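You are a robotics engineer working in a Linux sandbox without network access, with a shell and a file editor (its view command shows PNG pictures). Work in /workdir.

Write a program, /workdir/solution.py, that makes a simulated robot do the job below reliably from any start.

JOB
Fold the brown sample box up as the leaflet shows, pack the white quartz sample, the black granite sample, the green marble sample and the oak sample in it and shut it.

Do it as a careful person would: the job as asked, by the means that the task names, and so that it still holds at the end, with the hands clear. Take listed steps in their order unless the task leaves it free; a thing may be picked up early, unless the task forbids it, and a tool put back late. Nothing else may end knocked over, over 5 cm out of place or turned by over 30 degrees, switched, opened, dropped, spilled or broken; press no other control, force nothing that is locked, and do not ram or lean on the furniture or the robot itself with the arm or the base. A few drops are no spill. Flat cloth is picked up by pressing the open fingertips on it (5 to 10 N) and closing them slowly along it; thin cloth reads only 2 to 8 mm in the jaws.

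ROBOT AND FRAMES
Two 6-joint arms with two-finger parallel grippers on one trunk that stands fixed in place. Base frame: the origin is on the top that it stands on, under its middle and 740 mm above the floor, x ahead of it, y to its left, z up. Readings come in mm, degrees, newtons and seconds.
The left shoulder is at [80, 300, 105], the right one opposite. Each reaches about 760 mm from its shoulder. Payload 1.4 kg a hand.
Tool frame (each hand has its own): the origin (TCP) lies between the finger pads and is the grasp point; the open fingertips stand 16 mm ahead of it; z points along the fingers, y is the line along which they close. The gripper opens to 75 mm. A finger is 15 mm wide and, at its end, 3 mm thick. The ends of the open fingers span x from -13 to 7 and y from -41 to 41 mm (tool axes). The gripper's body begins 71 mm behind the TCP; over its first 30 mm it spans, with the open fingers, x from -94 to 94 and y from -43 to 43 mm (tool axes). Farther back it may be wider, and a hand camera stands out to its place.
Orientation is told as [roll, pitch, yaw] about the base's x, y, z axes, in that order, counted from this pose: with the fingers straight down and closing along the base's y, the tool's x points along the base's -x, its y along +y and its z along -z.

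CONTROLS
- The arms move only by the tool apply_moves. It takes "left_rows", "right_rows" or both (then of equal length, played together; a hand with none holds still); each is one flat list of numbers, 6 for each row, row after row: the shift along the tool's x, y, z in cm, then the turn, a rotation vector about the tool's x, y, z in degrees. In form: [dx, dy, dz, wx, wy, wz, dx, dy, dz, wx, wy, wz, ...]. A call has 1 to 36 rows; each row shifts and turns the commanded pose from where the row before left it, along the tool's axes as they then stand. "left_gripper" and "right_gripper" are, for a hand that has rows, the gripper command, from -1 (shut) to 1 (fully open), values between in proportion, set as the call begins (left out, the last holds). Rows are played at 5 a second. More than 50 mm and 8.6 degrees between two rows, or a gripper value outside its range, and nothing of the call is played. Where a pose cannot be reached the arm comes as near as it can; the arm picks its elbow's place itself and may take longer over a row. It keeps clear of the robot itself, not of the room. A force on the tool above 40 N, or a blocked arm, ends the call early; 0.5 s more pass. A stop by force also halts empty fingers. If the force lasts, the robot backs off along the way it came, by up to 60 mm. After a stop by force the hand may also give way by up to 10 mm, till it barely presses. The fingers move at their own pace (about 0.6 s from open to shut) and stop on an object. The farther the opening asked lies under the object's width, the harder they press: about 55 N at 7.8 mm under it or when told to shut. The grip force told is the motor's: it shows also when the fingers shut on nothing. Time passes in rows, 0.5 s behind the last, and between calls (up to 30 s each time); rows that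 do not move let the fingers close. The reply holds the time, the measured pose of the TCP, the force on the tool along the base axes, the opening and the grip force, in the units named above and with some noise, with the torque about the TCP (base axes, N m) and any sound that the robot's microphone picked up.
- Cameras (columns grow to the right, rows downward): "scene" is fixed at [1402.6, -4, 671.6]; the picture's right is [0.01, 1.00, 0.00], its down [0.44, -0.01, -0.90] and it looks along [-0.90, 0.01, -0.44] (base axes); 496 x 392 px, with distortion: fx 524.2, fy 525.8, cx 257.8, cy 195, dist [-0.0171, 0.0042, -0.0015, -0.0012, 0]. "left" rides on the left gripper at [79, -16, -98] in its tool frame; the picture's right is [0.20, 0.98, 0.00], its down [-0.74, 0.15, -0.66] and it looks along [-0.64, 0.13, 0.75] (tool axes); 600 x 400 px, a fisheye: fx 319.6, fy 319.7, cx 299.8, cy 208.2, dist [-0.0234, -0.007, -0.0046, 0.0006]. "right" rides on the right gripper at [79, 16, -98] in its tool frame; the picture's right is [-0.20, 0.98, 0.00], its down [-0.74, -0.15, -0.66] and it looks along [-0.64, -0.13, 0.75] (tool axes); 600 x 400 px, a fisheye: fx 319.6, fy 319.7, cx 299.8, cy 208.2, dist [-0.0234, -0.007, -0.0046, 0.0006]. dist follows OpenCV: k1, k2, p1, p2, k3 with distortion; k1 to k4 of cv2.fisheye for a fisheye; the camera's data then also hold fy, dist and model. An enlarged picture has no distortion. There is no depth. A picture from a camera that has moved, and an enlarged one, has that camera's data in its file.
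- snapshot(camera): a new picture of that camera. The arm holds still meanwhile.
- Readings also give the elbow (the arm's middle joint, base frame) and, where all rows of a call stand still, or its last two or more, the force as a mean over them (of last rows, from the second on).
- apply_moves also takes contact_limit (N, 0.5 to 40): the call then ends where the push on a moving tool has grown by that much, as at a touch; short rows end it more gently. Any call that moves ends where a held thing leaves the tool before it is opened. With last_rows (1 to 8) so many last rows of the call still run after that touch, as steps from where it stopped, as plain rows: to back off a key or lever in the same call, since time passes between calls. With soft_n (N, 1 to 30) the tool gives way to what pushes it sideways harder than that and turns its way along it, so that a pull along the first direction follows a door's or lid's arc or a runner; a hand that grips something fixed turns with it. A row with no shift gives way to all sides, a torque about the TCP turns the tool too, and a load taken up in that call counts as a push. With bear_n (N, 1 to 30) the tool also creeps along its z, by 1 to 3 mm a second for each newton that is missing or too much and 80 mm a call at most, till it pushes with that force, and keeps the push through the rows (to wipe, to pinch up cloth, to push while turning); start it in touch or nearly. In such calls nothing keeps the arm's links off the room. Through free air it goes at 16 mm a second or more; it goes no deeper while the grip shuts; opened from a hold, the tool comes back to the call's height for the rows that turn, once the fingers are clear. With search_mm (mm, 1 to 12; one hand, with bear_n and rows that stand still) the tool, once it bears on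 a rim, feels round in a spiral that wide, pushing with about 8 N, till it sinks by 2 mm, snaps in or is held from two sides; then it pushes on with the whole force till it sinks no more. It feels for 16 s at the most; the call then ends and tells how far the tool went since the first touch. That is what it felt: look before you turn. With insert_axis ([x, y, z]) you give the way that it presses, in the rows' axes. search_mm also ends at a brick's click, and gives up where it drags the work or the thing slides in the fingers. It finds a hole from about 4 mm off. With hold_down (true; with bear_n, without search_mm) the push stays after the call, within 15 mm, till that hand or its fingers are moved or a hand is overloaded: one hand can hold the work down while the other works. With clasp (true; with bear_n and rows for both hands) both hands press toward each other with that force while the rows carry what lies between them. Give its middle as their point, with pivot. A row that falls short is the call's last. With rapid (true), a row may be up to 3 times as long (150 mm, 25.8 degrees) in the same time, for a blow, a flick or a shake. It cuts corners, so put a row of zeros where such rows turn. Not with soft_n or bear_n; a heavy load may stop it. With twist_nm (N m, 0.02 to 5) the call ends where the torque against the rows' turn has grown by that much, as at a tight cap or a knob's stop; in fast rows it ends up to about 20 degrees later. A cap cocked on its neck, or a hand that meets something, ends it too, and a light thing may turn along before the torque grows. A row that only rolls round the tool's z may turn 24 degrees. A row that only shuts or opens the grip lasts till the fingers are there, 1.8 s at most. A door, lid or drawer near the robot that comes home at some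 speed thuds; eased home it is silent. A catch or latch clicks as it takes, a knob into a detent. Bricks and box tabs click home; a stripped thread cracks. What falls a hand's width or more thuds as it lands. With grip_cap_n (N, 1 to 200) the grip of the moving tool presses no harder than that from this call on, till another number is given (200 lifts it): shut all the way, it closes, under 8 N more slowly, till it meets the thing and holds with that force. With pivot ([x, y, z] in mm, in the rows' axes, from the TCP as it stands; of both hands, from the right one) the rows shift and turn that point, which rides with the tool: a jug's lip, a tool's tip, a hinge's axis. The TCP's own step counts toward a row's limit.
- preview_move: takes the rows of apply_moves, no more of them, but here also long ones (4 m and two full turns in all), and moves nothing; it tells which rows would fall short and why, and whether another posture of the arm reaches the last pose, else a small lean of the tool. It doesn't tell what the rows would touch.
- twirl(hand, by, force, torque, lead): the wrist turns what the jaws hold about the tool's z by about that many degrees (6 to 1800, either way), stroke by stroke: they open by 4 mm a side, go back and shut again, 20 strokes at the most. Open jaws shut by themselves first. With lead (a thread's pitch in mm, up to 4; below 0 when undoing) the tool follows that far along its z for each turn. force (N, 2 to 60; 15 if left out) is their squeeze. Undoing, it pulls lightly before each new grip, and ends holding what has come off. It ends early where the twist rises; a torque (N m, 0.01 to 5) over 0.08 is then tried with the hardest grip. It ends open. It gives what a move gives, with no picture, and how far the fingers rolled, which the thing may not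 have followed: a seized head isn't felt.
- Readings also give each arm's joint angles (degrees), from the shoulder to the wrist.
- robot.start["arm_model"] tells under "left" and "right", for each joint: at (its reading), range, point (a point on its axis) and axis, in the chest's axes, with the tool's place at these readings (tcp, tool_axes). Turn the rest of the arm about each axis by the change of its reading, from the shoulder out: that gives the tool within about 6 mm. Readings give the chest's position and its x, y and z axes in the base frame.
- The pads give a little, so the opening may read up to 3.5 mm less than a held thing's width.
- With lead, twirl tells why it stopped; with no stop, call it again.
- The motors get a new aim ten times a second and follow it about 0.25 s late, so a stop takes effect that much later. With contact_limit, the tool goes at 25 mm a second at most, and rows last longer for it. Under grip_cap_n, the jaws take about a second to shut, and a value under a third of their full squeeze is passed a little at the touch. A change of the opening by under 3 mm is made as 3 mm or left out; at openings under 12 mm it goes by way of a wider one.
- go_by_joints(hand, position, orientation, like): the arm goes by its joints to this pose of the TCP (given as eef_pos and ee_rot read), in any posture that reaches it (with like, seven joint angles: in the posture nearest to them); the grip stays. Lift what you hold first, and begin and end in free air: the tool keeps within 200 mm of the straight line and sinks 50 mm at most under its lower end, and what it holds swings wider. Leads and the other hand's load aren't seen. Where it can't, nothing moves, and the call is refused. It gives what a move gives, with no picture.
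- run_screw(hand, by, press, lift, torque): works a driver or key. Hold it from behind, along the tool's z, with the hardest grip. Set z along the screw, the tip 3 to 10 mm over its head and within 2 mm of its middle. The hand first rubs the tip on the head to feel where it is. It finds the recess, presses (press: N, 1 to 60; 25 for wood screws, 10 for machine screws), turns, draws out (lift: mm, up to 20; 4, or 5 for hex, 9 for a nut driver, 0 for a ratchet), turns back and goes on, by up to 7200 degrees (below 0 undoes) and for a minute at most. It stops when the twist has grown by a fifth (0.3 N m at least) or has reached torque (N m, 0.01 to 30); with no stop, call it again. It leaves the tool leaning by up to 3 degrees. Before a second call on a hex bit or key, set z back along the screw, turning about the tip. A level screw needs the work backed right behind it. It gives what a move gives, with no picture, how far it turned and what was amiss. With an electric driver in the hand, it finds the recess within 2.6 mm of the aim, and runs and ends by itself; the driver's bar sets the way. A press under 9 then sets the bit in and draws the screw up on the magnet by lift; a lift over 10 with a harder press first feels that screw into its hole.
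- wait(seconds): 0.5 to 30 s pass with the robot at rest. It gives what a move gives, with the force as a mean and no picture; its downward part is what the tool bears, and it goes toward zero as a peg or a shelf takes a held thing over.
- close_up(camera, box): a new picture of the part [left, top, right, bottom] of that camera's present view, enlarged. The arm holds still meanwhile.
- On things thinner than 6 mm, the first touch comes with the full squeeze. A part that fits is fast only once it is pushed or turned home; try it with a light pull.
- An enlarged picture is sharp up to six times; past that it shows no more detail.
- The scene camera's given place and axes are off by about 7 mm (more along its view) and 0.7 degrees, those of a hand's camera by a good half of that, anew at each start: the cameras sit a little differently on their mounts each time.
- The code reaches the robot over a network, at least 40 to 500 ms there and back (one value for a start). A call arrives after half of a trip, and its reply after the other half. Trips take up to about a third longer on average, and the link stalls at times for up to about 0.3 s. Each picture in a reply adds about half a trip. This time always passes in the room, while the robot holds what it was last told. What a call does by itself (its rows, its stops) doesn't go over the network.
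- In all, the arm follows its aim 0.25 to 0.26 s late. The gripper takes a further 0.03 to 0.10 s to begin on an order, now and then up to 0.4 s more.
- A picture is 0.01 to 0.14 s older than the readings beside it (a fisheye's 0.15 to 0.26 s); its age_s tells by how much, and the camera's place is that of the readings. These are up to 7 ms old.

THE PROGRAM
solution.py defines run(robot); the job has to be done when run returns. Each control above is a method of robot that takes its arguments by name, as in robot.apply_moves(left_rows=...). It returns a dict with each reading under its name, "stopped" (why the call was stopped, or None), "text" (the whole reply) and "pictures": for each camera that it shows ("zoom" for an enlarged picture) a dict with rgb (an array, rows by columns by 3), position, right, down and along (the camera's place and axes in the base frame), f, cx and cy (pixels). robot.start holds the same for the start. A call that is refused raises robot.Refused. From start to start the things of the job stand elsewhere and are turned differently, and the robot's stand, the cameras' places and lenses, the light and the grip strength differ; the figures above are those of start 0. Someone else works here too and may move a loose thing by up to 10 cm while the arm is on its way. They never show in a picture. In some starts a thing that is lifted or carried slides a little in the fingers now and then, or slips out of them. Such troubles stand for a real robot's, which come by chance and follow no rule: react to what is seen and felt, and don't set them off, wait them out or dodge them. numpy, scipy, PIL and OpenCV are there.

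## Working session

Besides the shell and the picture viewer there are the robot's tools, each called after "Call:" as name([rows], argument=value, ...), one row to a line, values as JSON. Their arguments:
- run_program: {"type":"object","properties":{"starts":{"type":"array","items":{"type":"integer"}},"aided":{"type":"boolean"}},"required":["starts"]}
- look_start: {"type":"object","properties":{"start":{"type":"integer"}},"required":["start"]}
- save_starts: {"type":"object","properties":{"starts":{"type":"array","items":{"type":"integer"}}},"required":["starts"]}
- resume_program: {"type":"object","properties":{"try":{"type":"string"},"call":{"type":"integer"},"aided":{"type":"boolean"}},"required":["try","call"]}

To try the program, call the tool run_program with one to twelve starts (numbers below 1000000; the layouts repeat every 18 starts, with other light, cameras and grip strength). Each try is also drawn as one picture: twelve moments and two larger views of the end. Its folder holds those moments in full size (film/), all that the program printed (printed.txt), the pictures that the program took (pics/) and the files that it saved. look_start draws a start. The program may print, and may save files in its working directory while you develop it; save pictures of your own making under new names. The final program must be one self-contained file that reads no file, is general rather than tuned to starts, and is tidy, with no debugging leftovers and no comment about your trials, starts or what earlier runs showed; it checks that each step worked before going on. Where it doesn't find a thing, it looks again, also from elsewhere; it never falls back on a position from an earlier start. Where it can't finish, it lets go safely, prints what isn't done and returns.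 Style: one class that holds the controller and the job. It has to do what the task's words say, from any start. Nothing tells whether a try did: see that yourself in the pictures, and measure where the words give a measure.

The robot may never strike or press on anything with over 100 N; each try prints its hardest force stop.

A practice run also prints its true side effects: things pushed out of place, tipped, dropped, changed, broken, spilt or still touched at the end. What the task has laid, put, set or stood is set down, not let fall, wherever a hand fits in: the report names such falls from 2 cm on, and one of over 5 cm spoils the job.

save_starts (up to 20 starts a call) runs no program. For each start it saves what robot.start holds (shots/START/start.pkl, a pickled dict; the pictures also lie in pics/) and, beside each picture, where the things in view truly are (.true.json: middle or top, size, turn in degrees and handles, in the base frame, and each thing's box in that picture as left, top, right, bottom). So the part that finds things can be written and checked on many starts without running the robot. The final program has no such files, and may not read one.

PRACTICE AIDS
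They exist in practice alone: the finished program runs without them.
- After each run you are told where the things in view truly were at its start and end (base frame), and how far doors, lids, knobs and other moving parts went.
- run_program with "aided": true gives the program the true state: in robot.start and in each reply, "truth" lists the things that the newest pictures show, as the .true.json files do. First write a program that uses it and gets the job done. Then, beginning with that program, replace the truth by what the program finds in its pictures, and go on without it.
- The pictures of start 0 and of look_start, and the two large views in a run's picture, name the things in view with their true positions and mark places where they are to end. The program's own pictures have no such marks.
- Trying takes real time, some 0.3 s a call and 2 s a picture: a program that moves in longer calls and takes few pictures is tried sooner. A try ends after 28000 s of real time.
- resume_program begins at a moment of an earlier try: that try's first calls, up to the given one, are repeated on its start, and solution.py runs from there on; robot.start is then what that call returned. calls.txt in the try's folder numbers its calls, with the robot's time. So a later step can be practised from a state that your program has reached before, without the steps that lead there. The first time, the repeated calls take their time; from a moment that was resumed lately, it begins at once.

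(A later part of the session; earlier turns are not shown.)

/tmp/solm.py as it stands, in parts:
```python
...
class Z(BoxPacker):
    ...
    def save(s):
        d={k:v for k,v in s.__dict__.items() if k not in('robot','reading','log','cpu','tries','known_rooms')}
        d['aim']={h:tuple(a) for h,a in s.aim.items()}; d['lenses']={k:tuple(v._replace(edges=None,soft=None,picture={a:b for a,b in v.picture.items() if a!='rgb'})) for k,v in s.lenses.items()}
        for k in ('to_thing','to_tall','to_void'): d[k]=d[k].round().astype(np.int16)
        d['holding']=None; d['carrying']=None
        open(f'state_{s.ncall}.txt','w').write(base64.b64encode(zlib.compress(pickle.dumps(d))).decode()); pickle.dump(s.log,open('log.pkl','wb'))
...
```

View /tmp/v.png

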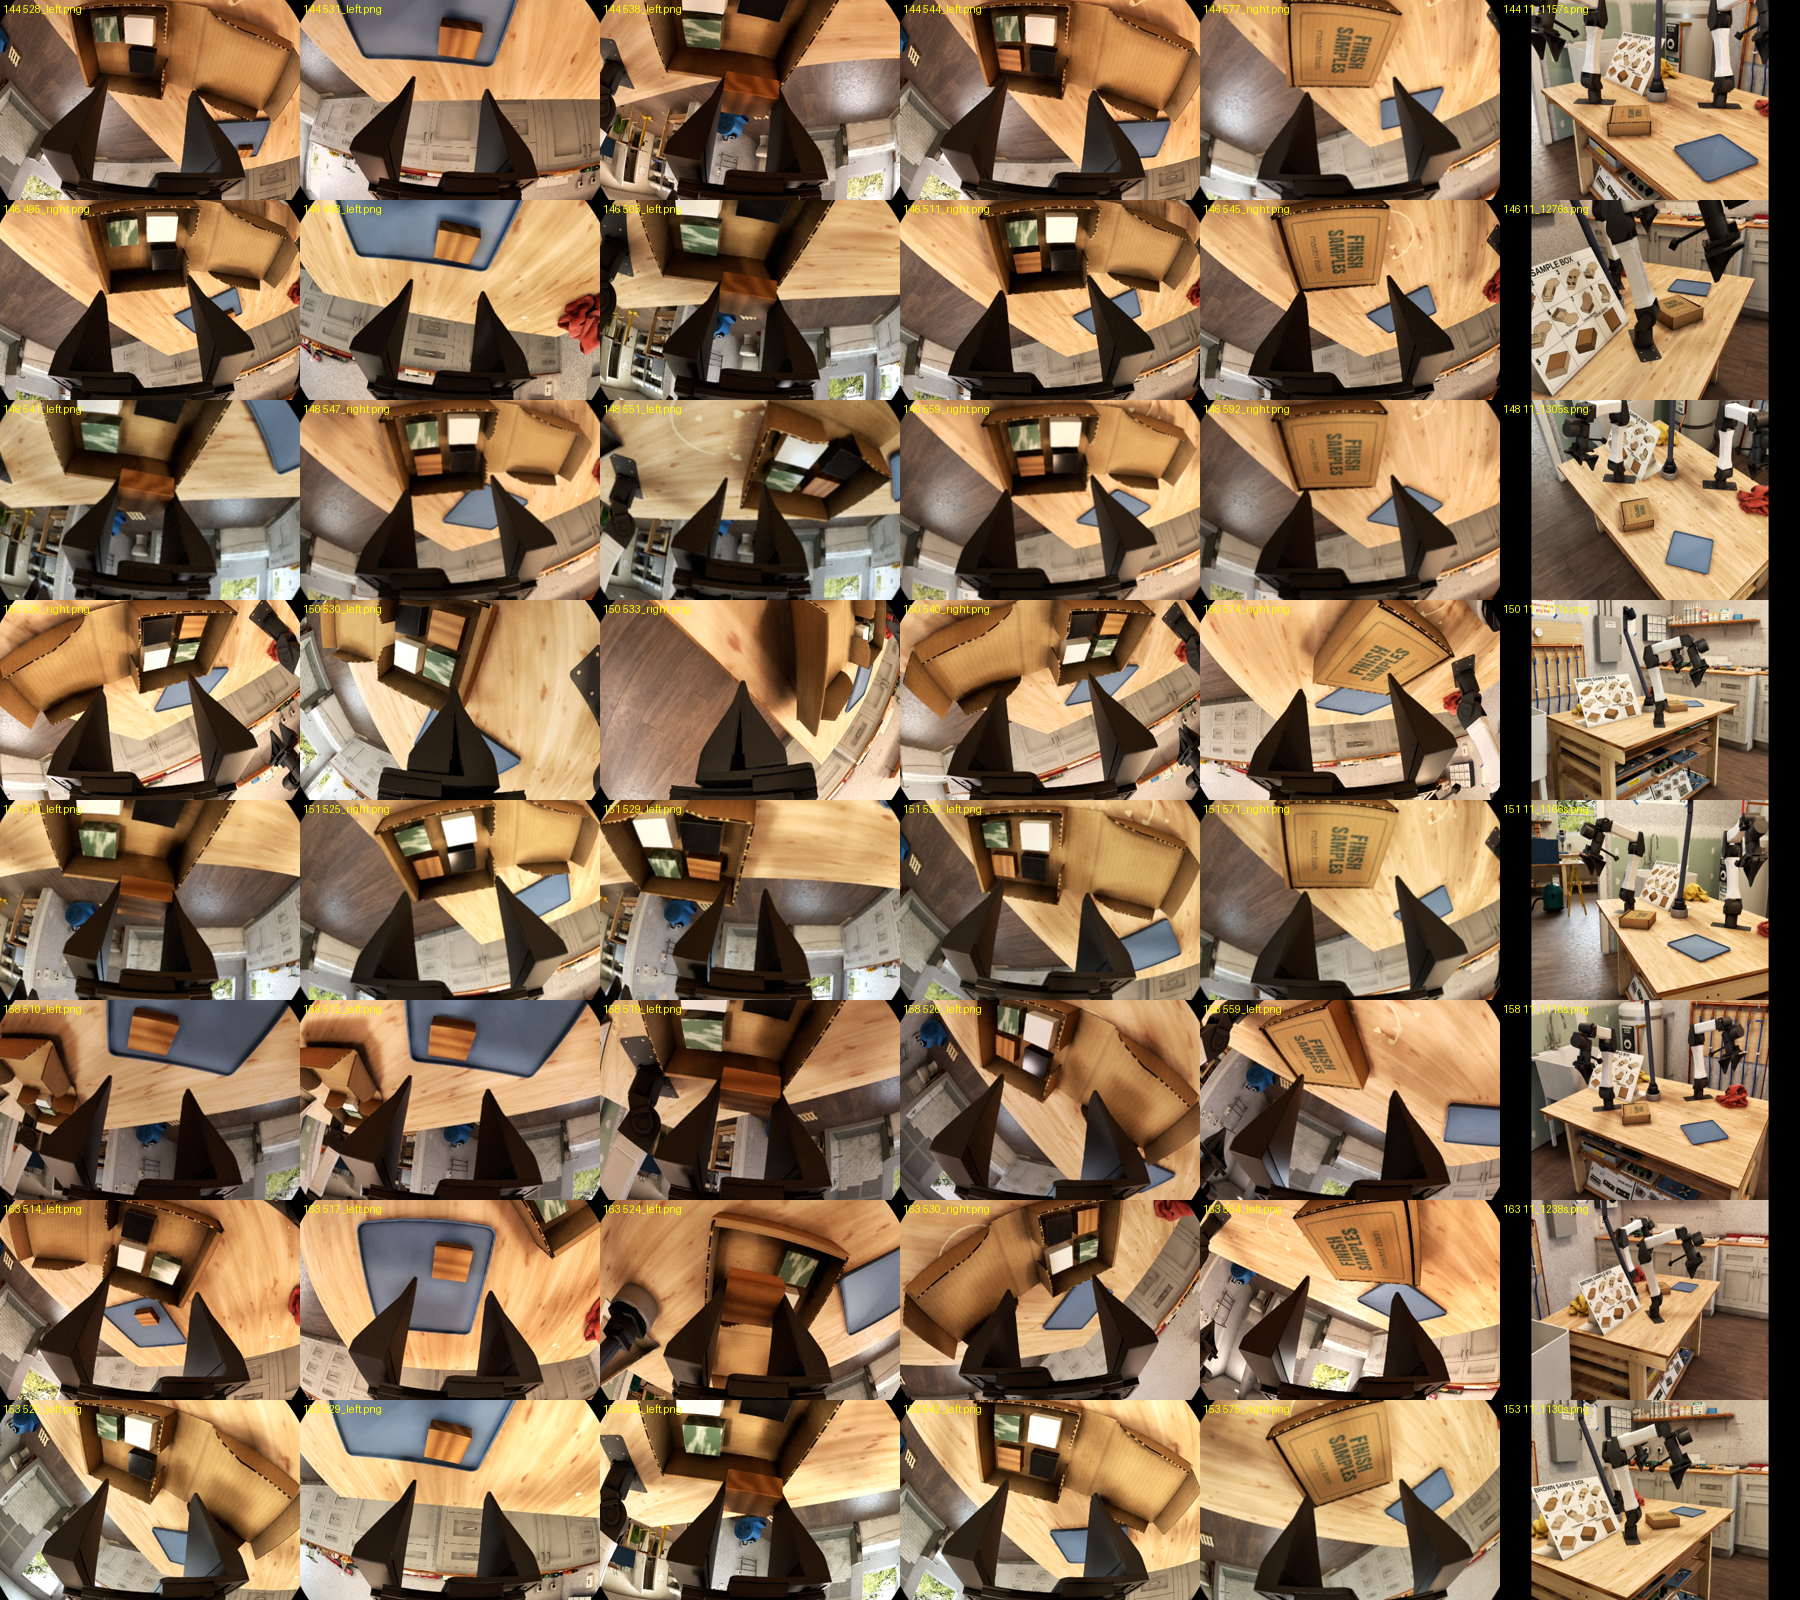

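Call:
run_program(starts=[152,154,155,156,157,159,160,161])

```text
start 152: the program ran to its end; ended at 1239 s after 549 calls; force stops 0; side effects: none; picture: runs/120_start152/film.png
truly, at the start (base frame, mm): brown sample box middle [280.0, -238.0, 2.0], turned 28.0 degrees; white quartz sample middle [465.0, 1.0, 14.0], turned 139.0 degrees; brown sample box inside top [279.0, -236.0, 3.0], turned 28.0 degrees; black granite sample middle [460.0, 126.0, 14.0], turned 139.0 degrees; green marble sample middle [402.0, 50.0, 14.0], turned 147.0 degrees; oak sample middle [524.0, 77.0, 14.0], turned 140.0 degrees; brown sample box right front ear middle [416.0, -282.0, 2.0], turned to -0.0 degrees (shut 90.0, open 0.0); brown sample box front wall middle [326.0, -327.0, 2.0], turned to -0.0 degrees (shut 90.0, open 0.0); brown sample box wall top middle [339.0, -351.0, 2.0], turned to -0.0 degrees (shut 90.0, open 0.0); brown sample box inner wall middle [352.0, -375.0, 2.0], turned to 0.0 degrees (shut 90.0, open 0.0); brown sample box right side middle [369.0, -191.0, 2.0], turned to -0.0 degrees (shut 90.0, open 0.0); brown sample box left front ear middle [238.0, -375.0, 2.0], turned to -0.0 degrees (shut 90.0, open 0.0); brown sample box left side middle [191.0, -284.0, 2.0], turned to -0.0 degrees (shut 90.0, open 0.0); brown sample box right back ear middle [323.0, -103.0, 2.0], turned to 0.0 degrees (shut 90.0, open 0.0); brown sample box back wall middle [233.0, -148.0, 2.0], turned to -0.0 degrees (shut 90.0, open 0.0); red t-shirt middle [184.0, 425.0, 34.0], its own corners (two of the hem, then the upper outer ends) [[221.0, 431.0, 1.0], [173.0, 397.0, 1.0], [140.0, 336.0, 1.0], [189.0, 491.0, 1.0]], the middle of its top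 edge [157.0, 403.0, 60.0], 17% lying open
truly, at the end (base frame, mm): brown sample box middle [187.0, 2.0, 2.0], turned -141.0 degrees; white quartz sample middle [229.0, -2.0, 13.0], turned -140.0 degrees; brown sample box inside top [188.0, 1.0, 3.0], turned -141.0 degrees; black granite sample middle [188.0, -49.0, 13.0], turned 39.0 degrees; green marble sample middle [195.0, 41.0, 13.0], turned -142.0 degrees; oak sample middle [149.0, 2.0, 13.0], turned -140.0 degrees; red t-shirt middle [184.0, 425.0, 34.0], its own corners (two of the hem, then the upper outer ends) [[221.0, 431.0, 1.0], [173.0, 397.0, 1.0], [140.0, 336.0, 1.0], [189.0, 491.0, 1.0]], the middle of its top edge [157.0, 403.0, 60.0], 17% lying open; brown sample box lid flap middle [299.0, -135.0, 173.0], turned to 51.4 degrees (shut 90.0, open 0.0); brown sample box right lid wing middle [214.0, -151.0, 104.0], turned to 77.5 degrees (shut 90.0, open 0.0); brown sample box lid middle [282.0, -114.0, 92.0], turned to 25.7 degrees (shut 90.0, open 0.0); brown sample box left lid wing middle [327.0, -59.0, 104.0], turned to 96.7 degrees (shut 90.0, open 0.0); brown sample box right back ear middle [195.0, -86.0, 26.0], turned to 90.5 degrees (shut 90.0, open 0.0); brown sample box back wall middle [248.0, -73.0, 16.0], turned to 35.7 degrees (shut 90.0, open 0.0); brown sample box wall top middle [141.0, 59.0, 50.0], turned to 82.6 degrees (shut 90.0, open 0.0); brown sample box left side middle [246.0, 50.0, 26.0], turned to 91.3 degrees (shut 90.0, open 0.0); brown sample box front wall middle [139.0, 62.0, 26.0], turned to 89.4 degrees (shut 90.0, open 0.0)
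truly, parts that move: brown sample box right front ear turns from 90 (shut) to 0 (open) degrees: -0 at the start, -5.8 to 160.2 on the way, 89.6 at the end; brown sample box front wall turns from 90 (shut) to 0 (open) degrees: -0 at the start, -0.1 to 91.1 on the way, 89.4 at the end; brown sample box wall top turns from 90 (shut) to 0 (open) degrees: -0 at the start, -0 to 118.9 on the way, 82.6 at the end; brown sample box inner wall turns from 90 (shut) to 0 (open) degrees: 0 at the start, -8.6 to 107.1 on the way, 96.5 at the end; brown sample box right side turns from 90 (shut) to 0 (open) degrees: -0 at the start, -0 to 137.3 on the way, 88.8 at the end; brown sample box left front ear turns from 90 (shut) to 0 (open) degrees: -0 at the start, -5.5 to 162 on the way, 89.6 at the end; brown sample box left side turns from 90 (shut) to 0 (open) degrees: -0 at the start, -0 to 137.2 on the way, 91.3 at the end; brown sample box right back ear turns from 90 (shut) to 0 (open) degrees: 0 at the start, -5.7 to 172.1 on the way, 90.5 at the end
Trying to shut the lid: a move fell short.
Trying to shut the lid: the box has been moved.

start 154: the program ran to its end; ended at 1219 s after 523 calls; force stops 0; side effects: none; picture: runs/120_start154/film.png
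truly, at the start (base frame, mm): brown sample box middle [245.0, -124.0, 2.0], turned 178.0 degrees; white quartz sample middle [502.0, 89.0, 14.0], turned 172.0 degrees; brown sample box inside top [245.0, -126.0, 3.0], turned 178.0 degrees; black granite sample middle [429.0, 191.0, 14.0], turned 172.0 degrees; green marble sample middle [422.0, 95.0, 14.0], turned 180.0 degrees; oak sample middle [509.0, 185.0, 14.0], turned 173.0 degrees; brown sample box left lid wing middle [327.0, -327.0, 2.0], turned to 0.0 degrees (shut 90.0, open 0.0); brown sample box left back ear middle [341.0, -228.0, 2.0], turned to 0.0 degrees (shut 90.0, open 0.0); brown sample box lid middle [237.0, -320.0, 2.0], turned to 0.0 degrees (shut 90.0, open 0.0); blue sample tray middle [465.0, 140.0, 6.0], turned 176.0 degrees; brown sample box back wall middle [241.0, -225.0, 2.0], turned to -0.0 degrees (shut 90.0, open 0.0); brown sample box left side middle [345.0, -128.0, 2.0], turned to -0.0 degrees (shut 90.0, open 0.0); brown sample box lid flap middle [233.0, -411.0, 2.0], turned to 0.0 degrees (shut 90.0, open 0.0); red t-shirt middle [184.0, 425.0, 34.0], its own corners (two of the hem, then the upper outer ends) [[221.0, 431.0, 1.0], [173.0, 397.0, 1.0], [140.0, 336.0, 1.0], [189.0, 491.0, 1.0]], the middle of its top edge [157.0, 403.0, 60.0], 17% lying open; brown sample box right lid wing middle [146.0, -320.0, 2.0], turned to 0.0 degrees (shut 90.0, open 0.0); brown sample box right back ear middle [140.0, -220.0, 2.0], turned to 0.0 degrees (shut 90.0, open 0.0)
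truly, at the end (base frame, mm): brown sample box middle [261.0, 26.0, 2.0], turned -150.0 degrees; white quartz sample middle [303.0, 10.0, 13.0], turned 120.0 degrees; black granite sample middle [252.0, -20.0, 13.0], turned -150.0 degrees; green marble sample middle [270.0, 69.0, 13.0], turned -149.0 degrees; oak sample middle [220.0, 33.0, 13.0], turned -150.0 degrees; red t-shirt middle [184.0, 425.0, 34.0], its own corners (two of the hem, then the upper outer ends) [[221.0, 431.0, 1.0], [173.0, 397.0, 1.0], [140.0, 336.0, 1.0], [189.0, 491.0, 1.0]], the middle of its top edge [157.0, 403.0, 60.0], 17% lying open; brown sample box wall top middle [224.0, 89.0, 50.0], turned to 84.1 degrees (shut 90.0, open 0.0); brown sample box front wall middle [222.0, 92.0, 26.0], turned to 89.4 degrees (shut 90.0, open 0.0); brown sample box lid flap middle [228.0, 82.0, 34.0], turned to 88.1 degrees (shut 90.0, open 0.0); brown sample box right back ear middle [255.0, -63.0, 26.0], turned to 89.4 degrees (shut 90.0, open 0.0); brown sample box left side middle [328.0, 65.0, 26.0], turned to 89.0 degrees (shut 90.0, open 0.0); brown sample box left lid wing middle [323.0, 58.0, 33.0], turned to 96.6 degrees (shut 90.0, open 0.0); blue sample tray middle [465.0, 140.0, 6.0], turned 176.0 degrees; brown sample box back wall middle [300.0, -41.0, 26.0], turned to 87.3 degrees (shut 90.0, open 0.0); brown sample box lid middle [265.0, 20.0, 51.0], turned to 91.2 degrees (shut 90.0, open 0.0); brown sample box right lid wing middle [203.0, -13.0, 33.0], turned to 96.4 degrees (shut 90.0, open 0.0)
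truly, parts that move: brown sample box left lid wing turns from 90 (shut) to 0 (open) degrees: 0 at the start, 0 to 172 on the way, 96.6 at the end; brown sample box left back ear turns from 90 (shut) to 0 (open) degrees: 0 at the start, -4.5 to 172.1 on the way, 89.4 at the end; brown sample box lid turns from 90 (shut) to 0 (open) degrees: 0 at the start, -0.8 to 91.2 on the way, 91.2 at the end; brown sample box back wall turns from 90 (shut) to 0 (open) degrees: -0 at the start, -0.5 to 87.7 on the way, 87.3 at the end; brown sample box left side turns from 90 (shut) to 0 (open) degrees: -0 at the start, -0 to 136.7 on the way, 89 at the end; brown sample box lid flap turns from 90 (shut) to 0 (open) degrees: 0 at the start, -10.5 to 111.6 on the way, 88.1 at the end; brown sample box right lid wing turns from 90 (shut) to 0 (open) degrees: 0 at the start, -0.5 to 172 on the way, 96.4 at the end; brown sample box right back ear turns from 90 (shut) to 0 (open) degrees: 0 at the start, -4.2 to 172.1 on the way, 89.4 at the end
Trying to pack the white quartz sample: the left hand does not reach the white quartz sample.

start 155: the program ran to its end; ended at 1221 s after 561 calls; force stops 0; side effects: none; picture: runs/120_start155/film.png
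truly, at the start (base frame, mm): brown sample box middle [172.0, -108.0, 2.0], turned 32.0 degrees; white quartz sample middle [316.0, 215.0, 14.0], turned 17.0 degrees; brown sample box inside top [171.0, -106.0, 3.0], turned 32.0 degrees; black granite sample middle [425.0, 155.0, 14.0], turned 17.0 degrees; green marble sample middle [390.0, 244.0, 14.0], turned 25.0 degrees; oak sample middle [350.0, 126.0, 14.0], turned 18.0 degrees; blue sample tray middle [370.0, 185.0, 6.0], turned 21.0 degrees; brown sample box inner wall middle [255.0, -239.0, 2.0], turned to 0.0 degrees (shut 90.0, open 0.0); brown sample box wall top middle [241.0, -216.0, 2.0], turned to -0.0 degrees (shut 90.0, open 0.0); brown sample box right front ear middle [312.0, -140.0, 2.0], turned to -0.0 degrees (shut 90.0, open 0.0); brown sample box front wall middle [226.0, -193.0, 2.0], turned to -0.0 degrees (shut 90.0, open 0.0); brown sample box left front ear middle [142.0, -248.0, 2.0], turned to -0.0 degrees (shut 90.0, open 0.0); brown sample box right side middle [257.0, -54.0, 2.0], turned to -0.0 degrees (shut 90.0, open 0.0); brown sample box right lid wing middle [141.0, 109.0, 2.0], turned to 0.0 degrees (shut 90.0, open 0.0); brown sample box right back ear middle [203.0, 31.0, 2.0], turned to 0.0 degrees (shut 90.0, open 0.0); red t-shirt middle [149.0, 531.0, 34.0], its own corners (two of the hem, then the upper outer ends) [[186.0, 537.0, 1.0], [137.0, 503.0, 1.0], [105.0, 442.0, 1.0], [154.0, 598.0, 1.0]], the middle of its top edge [121.0, 509.0, 60.0], 17% lying open
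truly, at the end (base frame, mm): brown sample box middle [311.0, -83.0, 2.0], turned -1.0 degrees; green marble sample middle [282.0, -118.0, 13.0], turned -2.0 degrees; red t-shirt middle [149.0, 531.0, 34.0], its own corners (two of the hem, then the upper outer ends) [[186.0, 537.0, 1.0], [137.0, 503.0, 1.0], [105.0, 442.0, 1.0], [154.0, 598.0, 1.0]], the middle of its top edge [121.0, 509.0, 60.0], 17% lying open; brown sample box wall top middle [309.0, -157.0, 50.0], turned to 85.5 degrees (shut 90.0, open 0.0); brown sample box left front ear middle [262.0, -156.0, 26.0], turned to 89.6 degrees (shut 90.0, open 0.0); brown sample box front wall middle [309.0, -160.0, 26.0], turned to 89.4 degrees (shut 90.0, open 0.0); brown sample box inner wall middle [310.0, -153.0, 26.0], turned to 93.6 degrees (shut 90.0, open 0.0); brown sample box lid flap middle [310.0, -149.0, 27.0], turned to 86.7 degrees (shut 90.0, open 0.0); blue sample tray middle [370.0, 185.0, 6.0], turned 21.0 degrees; brown sample box lid middle [311.0, -76.0, 48.0], turned to 93.1 degrees (shut 90.0, open 0.0); brown sample box left side middle [234.0, -82.0, 26.0], turned to 89.4 degrees (shut 90.0, open 0.0); brown sample box left lid wing middle [241.0, -78.0, 30.0], turned to 96.9 degrees (shut 90.0, open 0.0); brown sample box right lid wing middle [381.0, -80.0, 30.0], turned to 96.4 degrees (shut 90.0, open 0.0); brown sample box right side middle [388.0, -85.0, 26.0], turned to 89.4 degrees (shut 90.0, open 0.0); brown sample box left back ear middle [263.0, -9.0, 26.0], turned to 90.2 degrees (shut 90.0, open 0.0)
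truly, parts that move: brown sample box inner wall turns from 90 (shut) to 0 (open) degrees: 0 at the start, -7.3 to 108.4 on the way, 93.6 at the end; brown sample box wall top turns from 90 (shut) to 0 (open) degrees: -0 at the start, -0 to 135.4 on the way, 85.5 at the end; brown sample box right front ear turns from 90 (shut) to 0 (open) degrees: -0 at the start, -3.2 to 160.3 on the way, 89.6 at the end; brown sample box front wall turns from 90 (shut) to 0 (open) degrees: -0 at the start, -0 to 91.1 on the way, 89.4 at the end; brown sample box left front ear turns from 90 (shut) to 0 (open) degrees: -0 at the start, -6.5 to 157.3 on the way, 89.6 at the end; brown sample box right side turns from 90 (shut) to 0 (open) degrees: -0 at the start, -0 to 136.1 on the way, 89.4 at the end; brown sample box right lid wing turns from 90 (shut) to 0 (open) degrees: 0 at the start, 0 to 172 on the way, 96.4 at the end; brown sample box right back ear turns from 90 (shut) to 0 (open) degrees: 0 at the start, -3.2 to 172 on the way, 90.3 at the end
Trying to lock the front wall: the inner wall does not come down.

start 156: the program ran to its end; ended at 1372 s after 543 calls; force stops 0; side effects: none; picture: runs/120_start156/film.png
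truly, at the start (base frame, mm): brown sample box middle [172.0, -105.0, 2.0], turned 48.0 degrees; white quartz sample middle [232.0, 129.0, 14.0], turned 118.0 degrees; black granite sample middle [270.0, 248.0, 14.0], turned 118.0 degrees; green marble sample middle [189.0, 196.0, 14.0], turned 126.0 degrees; oak sample middle [313.0, 180.0, 14.0], turned 119.0 degrees; brown sample box inner wall middle [287.0, -210.0, 2.0], turned to -0.0 degrees (shut 90.0, open 0.0); brown sample box wall top middle [267.0, -192.0, 2.0], turned to -0.0 degrees (shut 90.0, open 0.0); blue sample tray middle [251.0, 188.0, 6.0], turned 122.0 degrees; brown sample box front wall middle [246.0, -173.0, 2.0], turned to -0.0 degrees (shut 90.0, open 0.0); brown sample box right front ear middle [315.0, -100.0, 2.0], turned to -0.0 degrees (shut 90.0, open 0.0); brown sample box left front ear middle [180.0, -249.0, 2.0], turned to -0.0 degrees (shut 90.0, open 0.0); brown sample box right side middle [239.0, -31.0, 2.0], turned to -0.0 degrees (shut 90.0, open 0.0); brown sample box left side middle [104.0, -180.0, 2.0], turned to -0.0 degrees (shut 90.0, open 0.0); brown sample box right back ear middle [165.0, 36.0, 2.0], turned to 0.0 degrees (shut 90.0, open 0.0); brown sample box right lid wing middle [85.0, 95.0, 2.0], turned to 0.0 degrees (shut 90.0, open 0.0); brown sample box back wall middle [97.0, -38.0, 2.0], turned to -0.0 degrees (shut 90.0, open 0.0)
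truly, at the end (base frame, mm): brown sample box middle [424.0, 83.0, 2.0], turned 142.0 degrees; blue sample tray middle [241.0, 196.0, 6.0], turned 117.0 degrees; red t-shirt middle [43.0, 567.0, 34.0], its own corners (two of the hem, then the upper outer ends) [[80.0, 572.0, 1.0], [31.0, 538.0, 1.0], [-1.0, 477.0, 1.0], [48.0, 633.0, 1.0]], the middle of its top edge [15.0, 545.0, 60.0], 17% lying open; brown sample box right side middle [364.0, 131.0, 26.0], turned to 89.2 degrees (shut 90.0, open 0.0); brown sample box right lid wing middle [367.0, 123.0, 32.0], turned to 95.4 degrees (shut 90.0, open 0.0); brown sample box wall top middle [470.0, 141.0, 50.0], turned to 78.7 degrees (shut 90.0, open 0.0); brown sample box lid flap middle [465.0, 135.0, 31.0], turned to 87.3 degrees (shut 90.0, open 0.0); brown sample box front wall middle [472.0, 144.0, 26.0], turned to 89.5 degrees (shut 90.0, open 0.0); brown sample box inner wall middle [467.0, 138.0, 27.0], turned to 100.3 degrees (shut 90.0, open 0.0); brown sample box lid middle [420.0, 78.0, 50.0], turned to 92.3 degrees (shut 90.0, open 0.0); brown sample box left front ear middle [507.0, 112.0, 26.0], turned to 89.6 degrees (shut 90.0, open 0.0)
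truly, parts that move: brown sample box inner wall turns from 90 (shut) to 0 (open) degrees: -0 at the start, -7.2 to 110.1 on the way, 100.3 at the end; brown sample box wall top turns from 90 (shut) to 0 (open) degrees: -0 at the start, -0 to 124.1 on the way, 78.7 at the end; brown sample box front wall turns from 90 (shut) to 0 (open) degrees: -0 at the start, -0 to 91.5 on the way, 89.5 at the end; brown sample box right front ear turns from 90 (shut) to 0 (open) degrees: -0 at the start, -5.5 to 160.8 on the way, 89.6 at the end; brown sample box left front ear turns from 90 (shut) to 0 (open) degrees: -0 at the start, -7 to 161.5 on the way, 89.6 at the end; brown sample box right side turns from 90 (shut) to 0 (open) degrees: -0 at the start, -0 to 137.2 on the way, 89.2 at the end; brown sample box left side turns from 90 (shut) to 0 (open) degrees: -0 at the start, -0 to 137.9 on the way, 89.2 at the end; brown sample box right back ear turns from 90 (shut) to 0 (open) degrees: 0 at the start, -5.5 to 172.1 on the way, 89.6 at the end

start 157: the program ran to its end; ended at 1358 s after 582 calls; force stops 0; side effects: none; picture: runs/120_start157/film.png
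truly, at the start (base frame, mm): brown sample box middle [174.0, -13.0, 2.0], turned -3.0 degrees; white quartz sample middle [231.0, -370.0, 14.0], turned 7.0 degrees; brown sample box inside top [174.0, -12.0, 3.0], turned -3.0 degrees; black granite sample middle [327.0, -448.0, 14.0], turned 7.0 degrees; green marble sample middle [309.0, -354.0, 14.0], turned 15.0 degrees; oak sample middle [249.0, -464.0, 14.0], turned 8.0 degrees; box leaflet middle [427.0, 208.0, 133.0], turned -96.0 degrees; brown sample box right lid wing middle [274.0, 182.0, 2.0], turned to 0.0 degrees (shut 90.0, open 0.0); brown sample box lid flap middle [187.0, 274.0, 2.0], turned to 0.0 degrees (shut 90.0, open 0.0); brown sample box lid middle [183.0, 183.0, 2.0], turned to 0.0 degrees (shut 90.0, open 0.0); brown sample box right back ear middle [279.0, 82.0, 2.0], turned to 0.0 degrees (shut 90.0, open 0.0); blue sample tray middle [279.0, -409.0, 6.0], turned 11.0 degrees; brown sample box left lid wing middle [93.0, 190.0, 2.0], turned to 0.0 degrees (shut 90.0, open 0.0); brown sample box back wall middle [179.0, 87.0, 2.0], turned to -0.0 degrees (shut 90.0, open 0.0); brown sample box left back ear middle [78.0, 91.0, 2.0], turned to 0.0 degrees (shut 90.0, open 0.0); brown sample box right side middle [275.0, -18.0, 2.0], turned to -0.0 degrees (shut 90.0, open 0.0)
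truly, at the end (base frame, mm): brown sample box middle [200.0, 161.0, 2.0], turned 171.0 degrees; blue sample tray middle [279.0, -409.0, 6.0], turned 11.0 degrees; brown sample box wall top middle [212.0, 233.0, 50.0], turned to 78.3 degrees (shut 90.0, open 0.0); brown sample box front wall middle [212.0, 236.0, 26.0], turned to 89.5 degrees (shut 90.0, open 0.0); brown sample box lid flap middle [210.0, 225.0, 32.0], turned to 87.7 degrees (shut 90.0, open 0.0); brown sample box inner wall middle [211.0, 229.0, 27.0], turned to 100.6 degrees (shut 90.0, open 0.0); box leaflet middle [427.0, 208.0, 133.0], turned -96.0 degrees; brown sample box lid middle [198.0, 154.0, 51.0], turned to 91.8 degrees (shut 90.0, open 0.0); brown sample box left side middle [275.0, 148.0, 26.0], turned to 89.9 degrees (shut 90.0, open 0.0); brown sample box right lid wing middle [128.0, 169.0, 32.0], turned to 90.3 degrees (shut 90.0, open 0.0); brown sample box right side middle [124.0, 173.0, 26.0], turned to 89.1 degrees (shut 90.0, open 0.0); brown sample box back wall middle [187.0, 84.0, 26.0], turned to 87.3 degrees (shut 90.0, open 0.0); brown sample box right back ear middle [138.0, 96.0, 26.0], turned to 89.4 degrees (shut 90.0, open 0.0)
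truly, parts that move: brown sample box right lid wing turns from 90 (shut) to 0 (open) degrees: 0 at the start, 0 to 161.6 on the way, 90.3 at the end; brown sample box lid flap turns from 90 (shut) to 0 (open) degrees: 0 at the start, -15.1 to 111.4 on the way, 87.7 at the end; brown sample box lid turns from 90 (shut) to 0 (open) degrees: 0 at the start, -1.1 to 91.8 on the way, 91.8 at the end; brown sample box right back ear turns from 90 (shut) to 0 (open) degrees: 0 at the start, -3.8 to 172.1 on the way, 89.4 at the end; brown sample box left lid wing turns from 90 (shut) to 0 (open) degrees: 0 at the start, -0.2 to 168.5 on the way, 94.1 at the end; brown sample box back wall turns from 90 (shut) to 0 (open) degrees: -0 at the start, -0.7 to 87.3 on the way, 87.3 at the end; brown sample box left back ear turns from 90 (shut) to 0 (open) degrees: 0 at the start, -19.5 to 172.1 on the way, 90.5 at the end; brown sample box right side turns from 90 (shut) to 0 (open) degrees: -0 at the start, -0 to 136.4 on the way, 89.1 at the end

start 159: the program ran to its end; ended at 1449 s after 613 calls; force stops 0; side effects: none; picture: runs/120_start159/film.png
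truly, at the start (base frame, mm): brown sample box middle [192.0, -73.0, 2.0], turned 35.0 degrees; white quartz sample middle [429.0, 108.0, 14.0], turned -151.0 degrees; brown sample box inside top [191.0, -71.0, 3.0], turned 35.0 degrees; black granite sample middle [310.0, 146.0, 14.0], turned -151.0 degrees; green marble sample middle [361.0, 65.0, 14.0], turned -143.0 degrees; oak sample middle [377.0, 189.0, 14.0], turned -150.0 degrees; brown sample box inner wall middle [281.0, -200.0, 2.0], turned to 0.0 degrees (shut 90.0, open 0.0); blue sample tray middle [369.0, 127.0, 6.0], turned -147.0 degrees; brown sample box wall top middle [265.0, -178.0, 2.0], turned to -0.0 degrees (shut 90.0, open 0.0); brown sample box front wall middle [249.0, -155.0, 2.0], turned to -0.0 degrees (shut 90.0, open 0.0); brown sample box right front ear middle [333.0, -99.0, 2.0], turned to -0.0 degrees (shut 90.0, open 0.0); brown sample box left front ear middle [168.0, -214.0, 2.0], turned to -0.0 degrees (shut 90.0, open 0.0); brown sample box right lid wing middle [152.0, 143.0, 2.0], turned to 0.0 degrees (shut 90.0, open 0.0); brown sample box right back ear middle [217.0, 67.0, 2.0], turned to 0.0 degrees (shut 90.0, open 0.0); brown sample box right side middle [274.0, -15.0, 2.0], turned to -0.0 degrees (shut 90.0, open 0.0); red t-shirt middle [149.0, 531.0, 34.0], its own corners (two of the hem, then the upper outer ends) [[186.0, 537.0, 1.0], [137.0, 503.0, 1.0], [105.0, 442.0, 1.0], [154.0, 598.0, 1.0]], the middle of its top edge [121.0, 509.0, 60.0], 17% lying open
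truly, at the end (base frame, mm): brown sample box middle [236.0, -158.0, 2.0], turned 17.0 degrees; brown sample box wall top middle [258.0, -228.0, 50.0], turned to 84.5 degrees (shut 90.0, open 0.0); brown sample box front wall middle [259.0, -231.0, 26.0], turned to 89.4 degrees (shut 90.0, open 0.0); brown sample box inner wall middle [257.0, -224.0, 26.0], turned to 94.6 degrees (shut 90.0, open 0.0); red t-shirt middle [149.0, 531.0, 34.0], its own corners (two of the hem, then the upper outer ends) [[186.0, 537.0, 1.0], [137.0, 503.0, 1.0], [105.0, 442.0, 1.0], [154.0, 598.0, 1.0]], the middle of its top edge [121.0, 509.0, 60.0], 17% lying open; brown sample box lid flap middle [255.0, -220.0, 28.0], turned to 86.5 degrees (shut 90.0, open 0.0); brown sample box right front ear middle [303.0, -214.0, 26.0], turned to 89.6 degrees (shut 90.0, open 0.0); brown sample box lid middle [234.0, -151.0, 49.0], turned to 93.2 degrees (shut 90.0, open 0.0); brown sample box left lid wing middle [168.0, -174.0, 31.0], turned to 97.0 degrees (shut 90.0, open 0.0); brown sample box left side middle [163.0, -180.0, 26.0], turned to 89.3 degrees (shut 90.0, open 0.0); brown sample box right lid wing middle [301.0, -133.0, 31.0], turned to 97.2 degrees (shut 90.0, open 0.0); brown sample box right side middle [309.0, -135.0, 26.0], turned to 89.9 degrees (shut 90.0, open 0.0); blue sample tray middle [369.0, 127.0, 6.0], turned -147.0 degrees; brown sample box back wall middle [213.0, -83.0, 26.0], turned to 87.4 degrees (shut 90.0, open 0.0); brown sample box right back ear middle [261.0, -73.0, 26.0], turned to 89.4 degrees (shut 90.0, open 0.0)
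truly, parts that move: brown sample box inner wall turns from 90 (shut) to 0 (open) degrees: 0 at the start, -7.2 to 108 on the way, 94.6 at the end; brown sample box wall top turns from 90 (shut) to 0 (open) degrees: -0 at the start, -0 to 118 on the way, 84.5 at the end; brown sample box front wall turns from 90 (shut) to 0 (open) degrees: -0 at the start, -0 to 91.2 on the way, 89.4 at the end; brown sample box right front ear turns from 90 (shut) to 0 (open) degrees: -0 at the start, -5.3 to 158.5 on the way, 89.6 at the end; brown sample box left front ear turns from 90 (shut) to 0 (open) degrees: -0 at the start, -3.2 to 160.5 on the way, 89.6 at the end; brown sample box right lid wing turns from 90 (shut) to 0 (open) degrees: 0 at the start, 0 to 172 on the way, 97.2 at the end; brown sample box right back ear turns from 90 (shut) to 0 (open) degrees: 0 at the start, -5.3 to 172.1 on the way, 89.4 at the end; brown sample box right side turns from 90 (shut) to 0 (open) degrees: -0 at the start, -0 to 137.1 on the way, 89.9 at the end

start 160: the program ran to its end; ended at 1431 s after 641 calls; force stops 0; side effects: none; picture: runs/120_start160/film.png
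truly, at the start (base frame, mm): brown sample box middle [193.0, -126.0, 2.0], turned 29.0 degrees; white quartz sample middle [369.0, 214.0, 14.0], turned -85.0 degrees; brown sample box inside top [192.0, -125.0, 3.0], turned 29.0 degrees; black granite sample middle [286.0, 120.0, 14.0], turned -85.0 degrees; green marble sample middle [381.0, 135.0, 14.0], turned -77.0 degrees; oak sample middle [274.0, 199.0, 14.0], turned -84.0 degrees; brown sample box inner wall middle [269.0, -261.0, 2.0], turned to -0.0 degrees (shut 90.0, open 0.0); blue sample tray middle [328.0, 167.0, 6.0], turned -81.0 degrees; brown sample box right front ear middle [331.0, -166.0, 2.0], turned to -0.0 degrees (shut 90.0, open 0.0); brown sample box wall top middle [256.0, -238.0, 2.0], turned to -0.0 degrees (shut 90.0, open 0.0); brown sample box front wall middle [243.0, -214.0, 2.0], turned to -0.0 degrees (shut 90.0, open 0.0); brown sample box left front ear middle [156.0, -265.0, 2.0], turned to -0.0 degrees (shut 90.0, open 0.0); brown sample box right side middle [281.0, -77.0, 2.0], turned to -0.0 degrees (shut 90.0, open 0.0); brown sample box right lid wing middle [174.0, 92.0, 2.0], turned to 0.0 degrees (shut 90.0, open 0.0); brown sample box left side middle [105.0, -176.0, 2.0], turned to -0.0 degrees (shut 90.0, open 0.0); brown sample box right back ear middle [231.0, 11.0, 2.0], turned to 0.0 degrees (shut 90.0, open 0.0)
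truly, at the end (base frame, mm): brown sample box middle [234.0, -174.0, 2.0], turned 19.0 degrees; brown sample box wall top middle [258.0, -244.0, 50.0], turned to 81.9 degrees (shut 90.0, open 0.0); brown sample box front wall middle [259.0, -247.0, 26.0], turned to 89.5 degrees (shut 90.0, open 0.0); brown sample box inner wall middle [256.0, -240.0, 27.0], turned to 97.1 degrees (shut 90.0, open 0.0); brown sample box lid flap middle [255.0, -236.0, 24.0], turned to 85.1 degrees (shut 90.0, open 0.0); brown sample box right front ear middle [302.0, -229.0, 25.0], turned to 89.6 degrees (shut 90.0, open 0.0); brown sample box lid middle [232.0, -167.0, 47.0], turned to 94.7 degrees (shut 90.0, open 0.0); brown sample box left side middle [161.0, -199.0, 26.0], turned to 89.9 degrees (shut 90.0, open 0.0); brown sample box left lid wing middle [166.0, -192.0, 28.0], turned to 96.4 degrees (shut 90.0, open 0.0); red t-shirt middle [78.0, 531.0, 34.0], its own corners (two of the hem, then the upper outer ends) [[115.0, 537.0, 1.0], [67.0, 503.0, 1.0], [34.0, 442.0, 1.0], [83.0, 598.0, 1.0]], the middle of its top edge [51.0, 509.0, 60.0], 17% lying open; brown sample box right lid wing middle [299.0, -147.0, 28.0], turned to 94.7 degrees (shut 90.0, open 0.0); brown sample box right side middle [306.0, -150.0, 26.0], turned to 90.2 degrees (shut 90.0, open 0.0); blue sample tray middle [330.0, 171.0, 6.0], turned -82.0 degrees; brown sample box back wall middle [209.0, -101.0, 26.0], turned to 87.5 degrees (shut 90.0, open 0.0); brown sample box right back ear middle [257.0, -89.0, 25.0], turned to 89.5 degrees (shut 90.0, open 0.0)
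truly, parts that move: brown sample box inner wall turns from 90 (shut) to 0 (open) degrees: -0 at the start, -7.1 to 112.5 on the way, 97.1 at the end; brown sample box right front ear turns from 90 (shut) to 0 (open) degrees: -0 at the start, -2.6 to 159.9 on the way, 89.6 at the end; brown sample box wall top turns from 90 (shut) to 0 (open) degrees: -0 at the start, -0 to 120.9 on the way, 81.9 at the end; brown sample box front wall turns from 90 (shut) to 0 (open) degrees: -0 at the start, -0 to 91.4 on the way, 89.5 at the end; brown sample box left front ear turns from 90 (shut) to 0 (open) degrees: -0 at the start, -6.7 to 156.7 on the way, 89.6 at the end; brown sample box right side turns from 90 (shut) to 0 (open) degrees: -0 at the start, -0 to 135.7 on the way, 90.2 at the end; brown sample box right lid wing turns from 90 (shut) to 0 (open) degrees: 0 at the start, 0 to 170.3 on the way, 94.7 at the end; brown sample box left side turns from 90 (shut) to 0 (open) degrees: -0 at the start, -0 to 137.8 on the way, 89.9 at the end

start 161: the program ran to its end; ended at 1300 s after 563 calls; force stops 0; side effects: none; picture: runs/120_start161/film.png
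truly, at the start (base frame, mm): brown sample box middle [259.0, -203.0, 2.0], turned 173.0 degrees; white quartz sample middle [432.0, 87.0, 14.0], turned 105.0 degrees; brown sample box inside top [259.0, -205.0, 3.0], turned 173.0 degrees; black granite sample middle [497.0, 194.0, 14.0], turned 105.0 degrees; green marble sample middle [406.0, 163.0, 14.0], turned 113.0 degrees; oak sample middle [523.0, 118.0, 14.0], turned 106.0 degrees; brown sample box left back ear middle [347.0, -315.0, 2.0], turned to 0.0 degrees (shut 90.0, open 0.0); brown sample box left side middle [359.0, -215.0, 2.0], turned to -0.0 degrees (shut 90.0, open 0.0); brown sample box left lid wing middle [324.0, -412.0, 2.0], turned to 0.0 degrees (shut 90.0, open 0.0); brown sample box back wall middle [247.0, -303.0, 2.0], turned to -0.0 degrees (shut 90.0, open 0.0); blue sample tray middle [465.0, 140.0, 6.0], turned 109.0 degrees; brown sample box left front ear middle [371.0, -113.0, 2.0], turned to -0.0 degrees (shut 90.0, open 0.0); brown sample box lid middle [235.0, -398.0, 2.0], turned to 0.0 degrees (shut 90.0, open 0.0); red t-shirt middle [184.0, 425.0, 34.0], its own corners (two of the hem, then the upper outer ends) [[221.0, 431.0, 1.0], [173.0, 397.0, 1.0], [140.0, 336.0, 1.0], [189.0, 491.0, 1.0]], the middle of its top edge [157.0, 403.0, 60.0], 17% lying open; brown sample box front wall middle [271.0, -103.0, 2.0], turned to -0.0 degrees (shut 90.0, open 0.0); brown sample box right back ear middle [147.0, -290.0, 2.0], turned to 0.0 degrees (shut 90.0, open 0.0)
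truly, at the end (base frame, mm): brown sample box middle [281.0, -15.0, 2.0], turned -169.0 degrees; oak sample middle [249.0, 4.0, 13.0], turned 99.0 degrees; red t-shirt middle [184.0, 425.0, 34.0], its own corners (two of the hem, then the upper outer ends) [[221.0, 431.0, 1.0], [173.0, 397.0, 1.0], [140.0, 336.0, 1.0], [189.0, 491.0, 1.0]], the middle of its top edge [157.0, 403.0, 60.0], 17% lying open; brown sample box right back ear middle [246.0, -97.0, 26.0], turned to 89.4 degrees (shut 90.0, open 0.0); brown sample box back wall middle [296.0, -92.0, 26.0], turned to 87.4 degrees (shut 90.0, open 0.0); brown sample box wall top middle [267.0, 57.0, 50.0], turned to 84.5 degrees (shut 90.0, open 0.0); brown sample box left back ear middle [344.0, -78.0, 26.0], turned to 89.4 degrees (shut 90.0, open 0.0); brown sample box left front ear middle [314.0, 66.0, 26.0], turned to 89.6 degrees (shut 90.0, open 0.0); brown sample box front wall middle [267.0, 60.0, 26.0], turned to 89.4 degrees (shut 90.0, open 0.0); blue sample tray middle [465.0, 140.0, 6.0], turned 109.0 degrees; brown sample box inner wall middle [268.0, 53.0, 26.0], turned to 94.6 degrees (shut 90.0, open 0.0); brown sample box lid flap middle [269.0, 49.0, 31.0], turned to 87.5 degrees (shut 90.0, open 0.0); brown sample box lid middle [283.0, -22.0, 50.0], turned to 92.1 degrees (shut 90.0, open 0.0); brown sample box right lid wing middle [213.0, -32.0, 32.0], turned to 96.7 degrees (shut 90.0, open 0.0); brown sample box right side middle [206.0, -30.0, 26.0], turned to 89.6 degrees (shut 90.0, open 0.0); brown sample box left lid wing middle [351.0, -6.0, 32.0], turned to 96.5 degrees (shut 90.0, open 0.0)
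truly, parts that move: brown sample box left back ear turns from 90 (shut) to 0 (open) degrees: 0 at the start, -0.1 to 172 on the way, 89.4 at the end; brown sample box left side turns from 90 (shut) to 0 (open) degrees: -0 at the start, -0 to 134.2 on the way, 89 at the end; brown sample box left lid wing turns from 90 (shut) to 0 (open) degrees: 0 at the start, -0.1 to 172 on the way, 96.5 at the end; brown sample box back wall turns from 90 (shut) to 0 (open) degrees: -0 at the start, -0.6 to 88.2 on the way, 87.4 at the end; brown sample box left front ear turns from 90 (shut) to 0 (open) degrees: -0 at the start, -0.2 to 160.7 on the way, 89.6 at the end; brown sample box lid turns from 90 (shut) to 0 (open) degrees: 0 at the start, -0.9 to 92.1 on the way, 92.1 at the end; brown sample box front wall turns from 90 (shut) to 0 (open) degrees: -0 at the start, -0 to 91.3 on the way, 89.4 at the end; brown sample box right back ear turns from 90 (shut) to 0 (open) degrees: 0 at the start, -4 to 172.1 on the way, 89.4 at the end
Trying to lock the front wall: the inner wall does not come down.
```

```bash
cd /workdir; cat runs/120_start152/printed.txt; tail -48 runs/120_start152/calls.txt | cut -c1-220; python3 - <<'E'
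import glob,os
from PIL import Image,ImageDraw
ps=sorted(glob.glob('/workdir/runs/120_start152/pics/*.png'))[-20:]
W,H=400,280
sheet=Image.new('RGB',(W*5,H*4))
for i,p in enumerate(ps):
    im=Image.open(p).convert('RGB').resize((W,H)); ImageDraw.Draw(im).text((3,3),os.path.basename(p),fill=(255,255,0))
    sheet.paste(im,(i%5*W,i//5*H))
sheet.save('/tmp/v1.png')
E
grep -n "def inspect" -A60 src/e_see.py; grep -n "def is_done" -A8 src/*.py; grep -n "def after" -A8 src/*.py
```

```text
Trying to shut the lid: a move fell short.
Trying to shut the lid: the box has been moved.
502 1104.7 s apply_moves
503 1104.8 s close_up
504 1105.3 s snapshot
505 1110.3 s apply_moves
506 1114.4 s apply_moves
507 1115.2 s go_by_joints
508 1116.6 s apply_moves
509 1118.1 s apply_moves
510 1119.0 s go_by_joints
511 1124.1 s apply_moves
512 1124.2 s snapshot
513 1124.7 s close_up
514 1125.5 s close_up
515 1136.0 s apply_moves
516 1136.0 s snapshot
517 1137.0 s close_up
518 1148.9 s apply_moves
519 1148.9 s snapshot
520 1150.0 s close_up
521 1171.8 s apply_moves
522 1171.8 s close_up
523 1172.3 s snapshot
524 1173.2 s close_up
525 1177.5 s apply_moves
526 1179.1 s apply_moves
527 1181.1 s apply_moves
528 1181.4 s snapshot
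529 1181.9 s close_up
530 1189.4 s apply_moves
531 1189.5 s close_up
532 1189.9 s snapshot
533 1190.7 s close_up
534 1197.8 s apply_moves
535 1205.7 s apply_moves
536 1208.6 s apply_moves
537 1208.7 s snapshot
538 1210.1 s apply_moves
539 1212.2 s apply_moves
540 1213.8 s apply_moves
541 1215.2 s apply_moves
542 1216.1 s apply_moves
543 1223.9 s apply_moves
544 1225.7 s apply_moves
545 1226.7 s apply_moves
546 1229.9 s apply_moves
547 1229.9 s snapshot
548 1230.4 s close_up
549 1238.8 s apply_moves
311:    def inspect(self, creases):
312-        """Measures where the box is and how these creases stand. What is not as expected gets a second look."""
313-        self.doubt(PLACE, (3, 3, 2))
314-        self.doubt_angles(creases, 6)
315-        expected, self.angles, shots = self.angles, dict(self.angles), []
316-        for turn in range(3):
317-            shots.append(self.view_box(creases, shunned=shots[1:]))
318-            if not turn:
319-                shots.insert(0, self.snap('scene'))
320-            self.track(shots)
321-            if self.measure(creases, shots) and (turn or all(abs(self.angles[name] - expected[name]) < 25 for name in creases)):
322-                break
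323-
324-    def find_samples(self, names, middle):
325-        """Finds these samples near a point, looking from more and more sides till each has shown its own colour."""
326-        taken = [place for name, place in self.sample_places().items() if name not in names]
327-        blocks, shots, middle = [], [], middle * [1, 1, 0]
328-        for turn in range(7):
329-            target = middle + 20 * UP + (turn > 3) * 110 * toward(120 * turn)
330-            with suppress(RuntimeError):
331-                shots.append(self.view(target, shunned=shots))
332-                blocks += [block for block in self.blocks_in(shots[-1], target, 170)
333-                           if all(length((block.place - place)[:2]) > 25 for place in taken)]
334-            found = merged(blocks)
335-            if turn and len(found) >= len(names):
336-                merits = np.array([block.merit * block.shares.clip(0, .5) for block in found]).T[[list(SLOTS).index(name) for name in names]]
337-                rows, columns = optimize.linear_sum_assignment(np.log(merits + .1), True)
338-                if merits[rows, columns].min() > 3:
339-                    self.samples.update({name: found[column].place for name, column in zip(names, columns)})
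340-                    return shots
341-        raise RuntimeError('a sample is not to be seen')
342-
343-    def sample_places(self):
344-        return {**self.samples, **{name: self.in_room(Aim(np.array([*SLOTS[name], 0]), np.eye(3))).tip for name in self.packed}}
345-
346-    def tray_middle(self):
347-        if not self.tray.any():
348-            raise RuntimeError('the tray is not to be seen')
349-        return CELLS[self.tray].mean(0)
src/b_box.py:294:def is_done(step, angles):
src/b_box.py-295-    return all(angles[name] >= least for name, (_, least) in step.result.items() if least is not None)
src/b_box.py-296-
src/b_box.py-297-
src/b_box.py-298-def either_hand(*choices):
src/b_box.py-299-    return dict.fromkeys(HANDS, list(product(*choices)))
src/b_box.py-300-
src/b_box.py-301-
src/b_box.py-302-def after(angles, step):
src/b_box.py:302:def after(angles, step):
src/b_box.py-303-    return {**angles, **{name: angle for name, (angle, _) in step.result.items()}}
```

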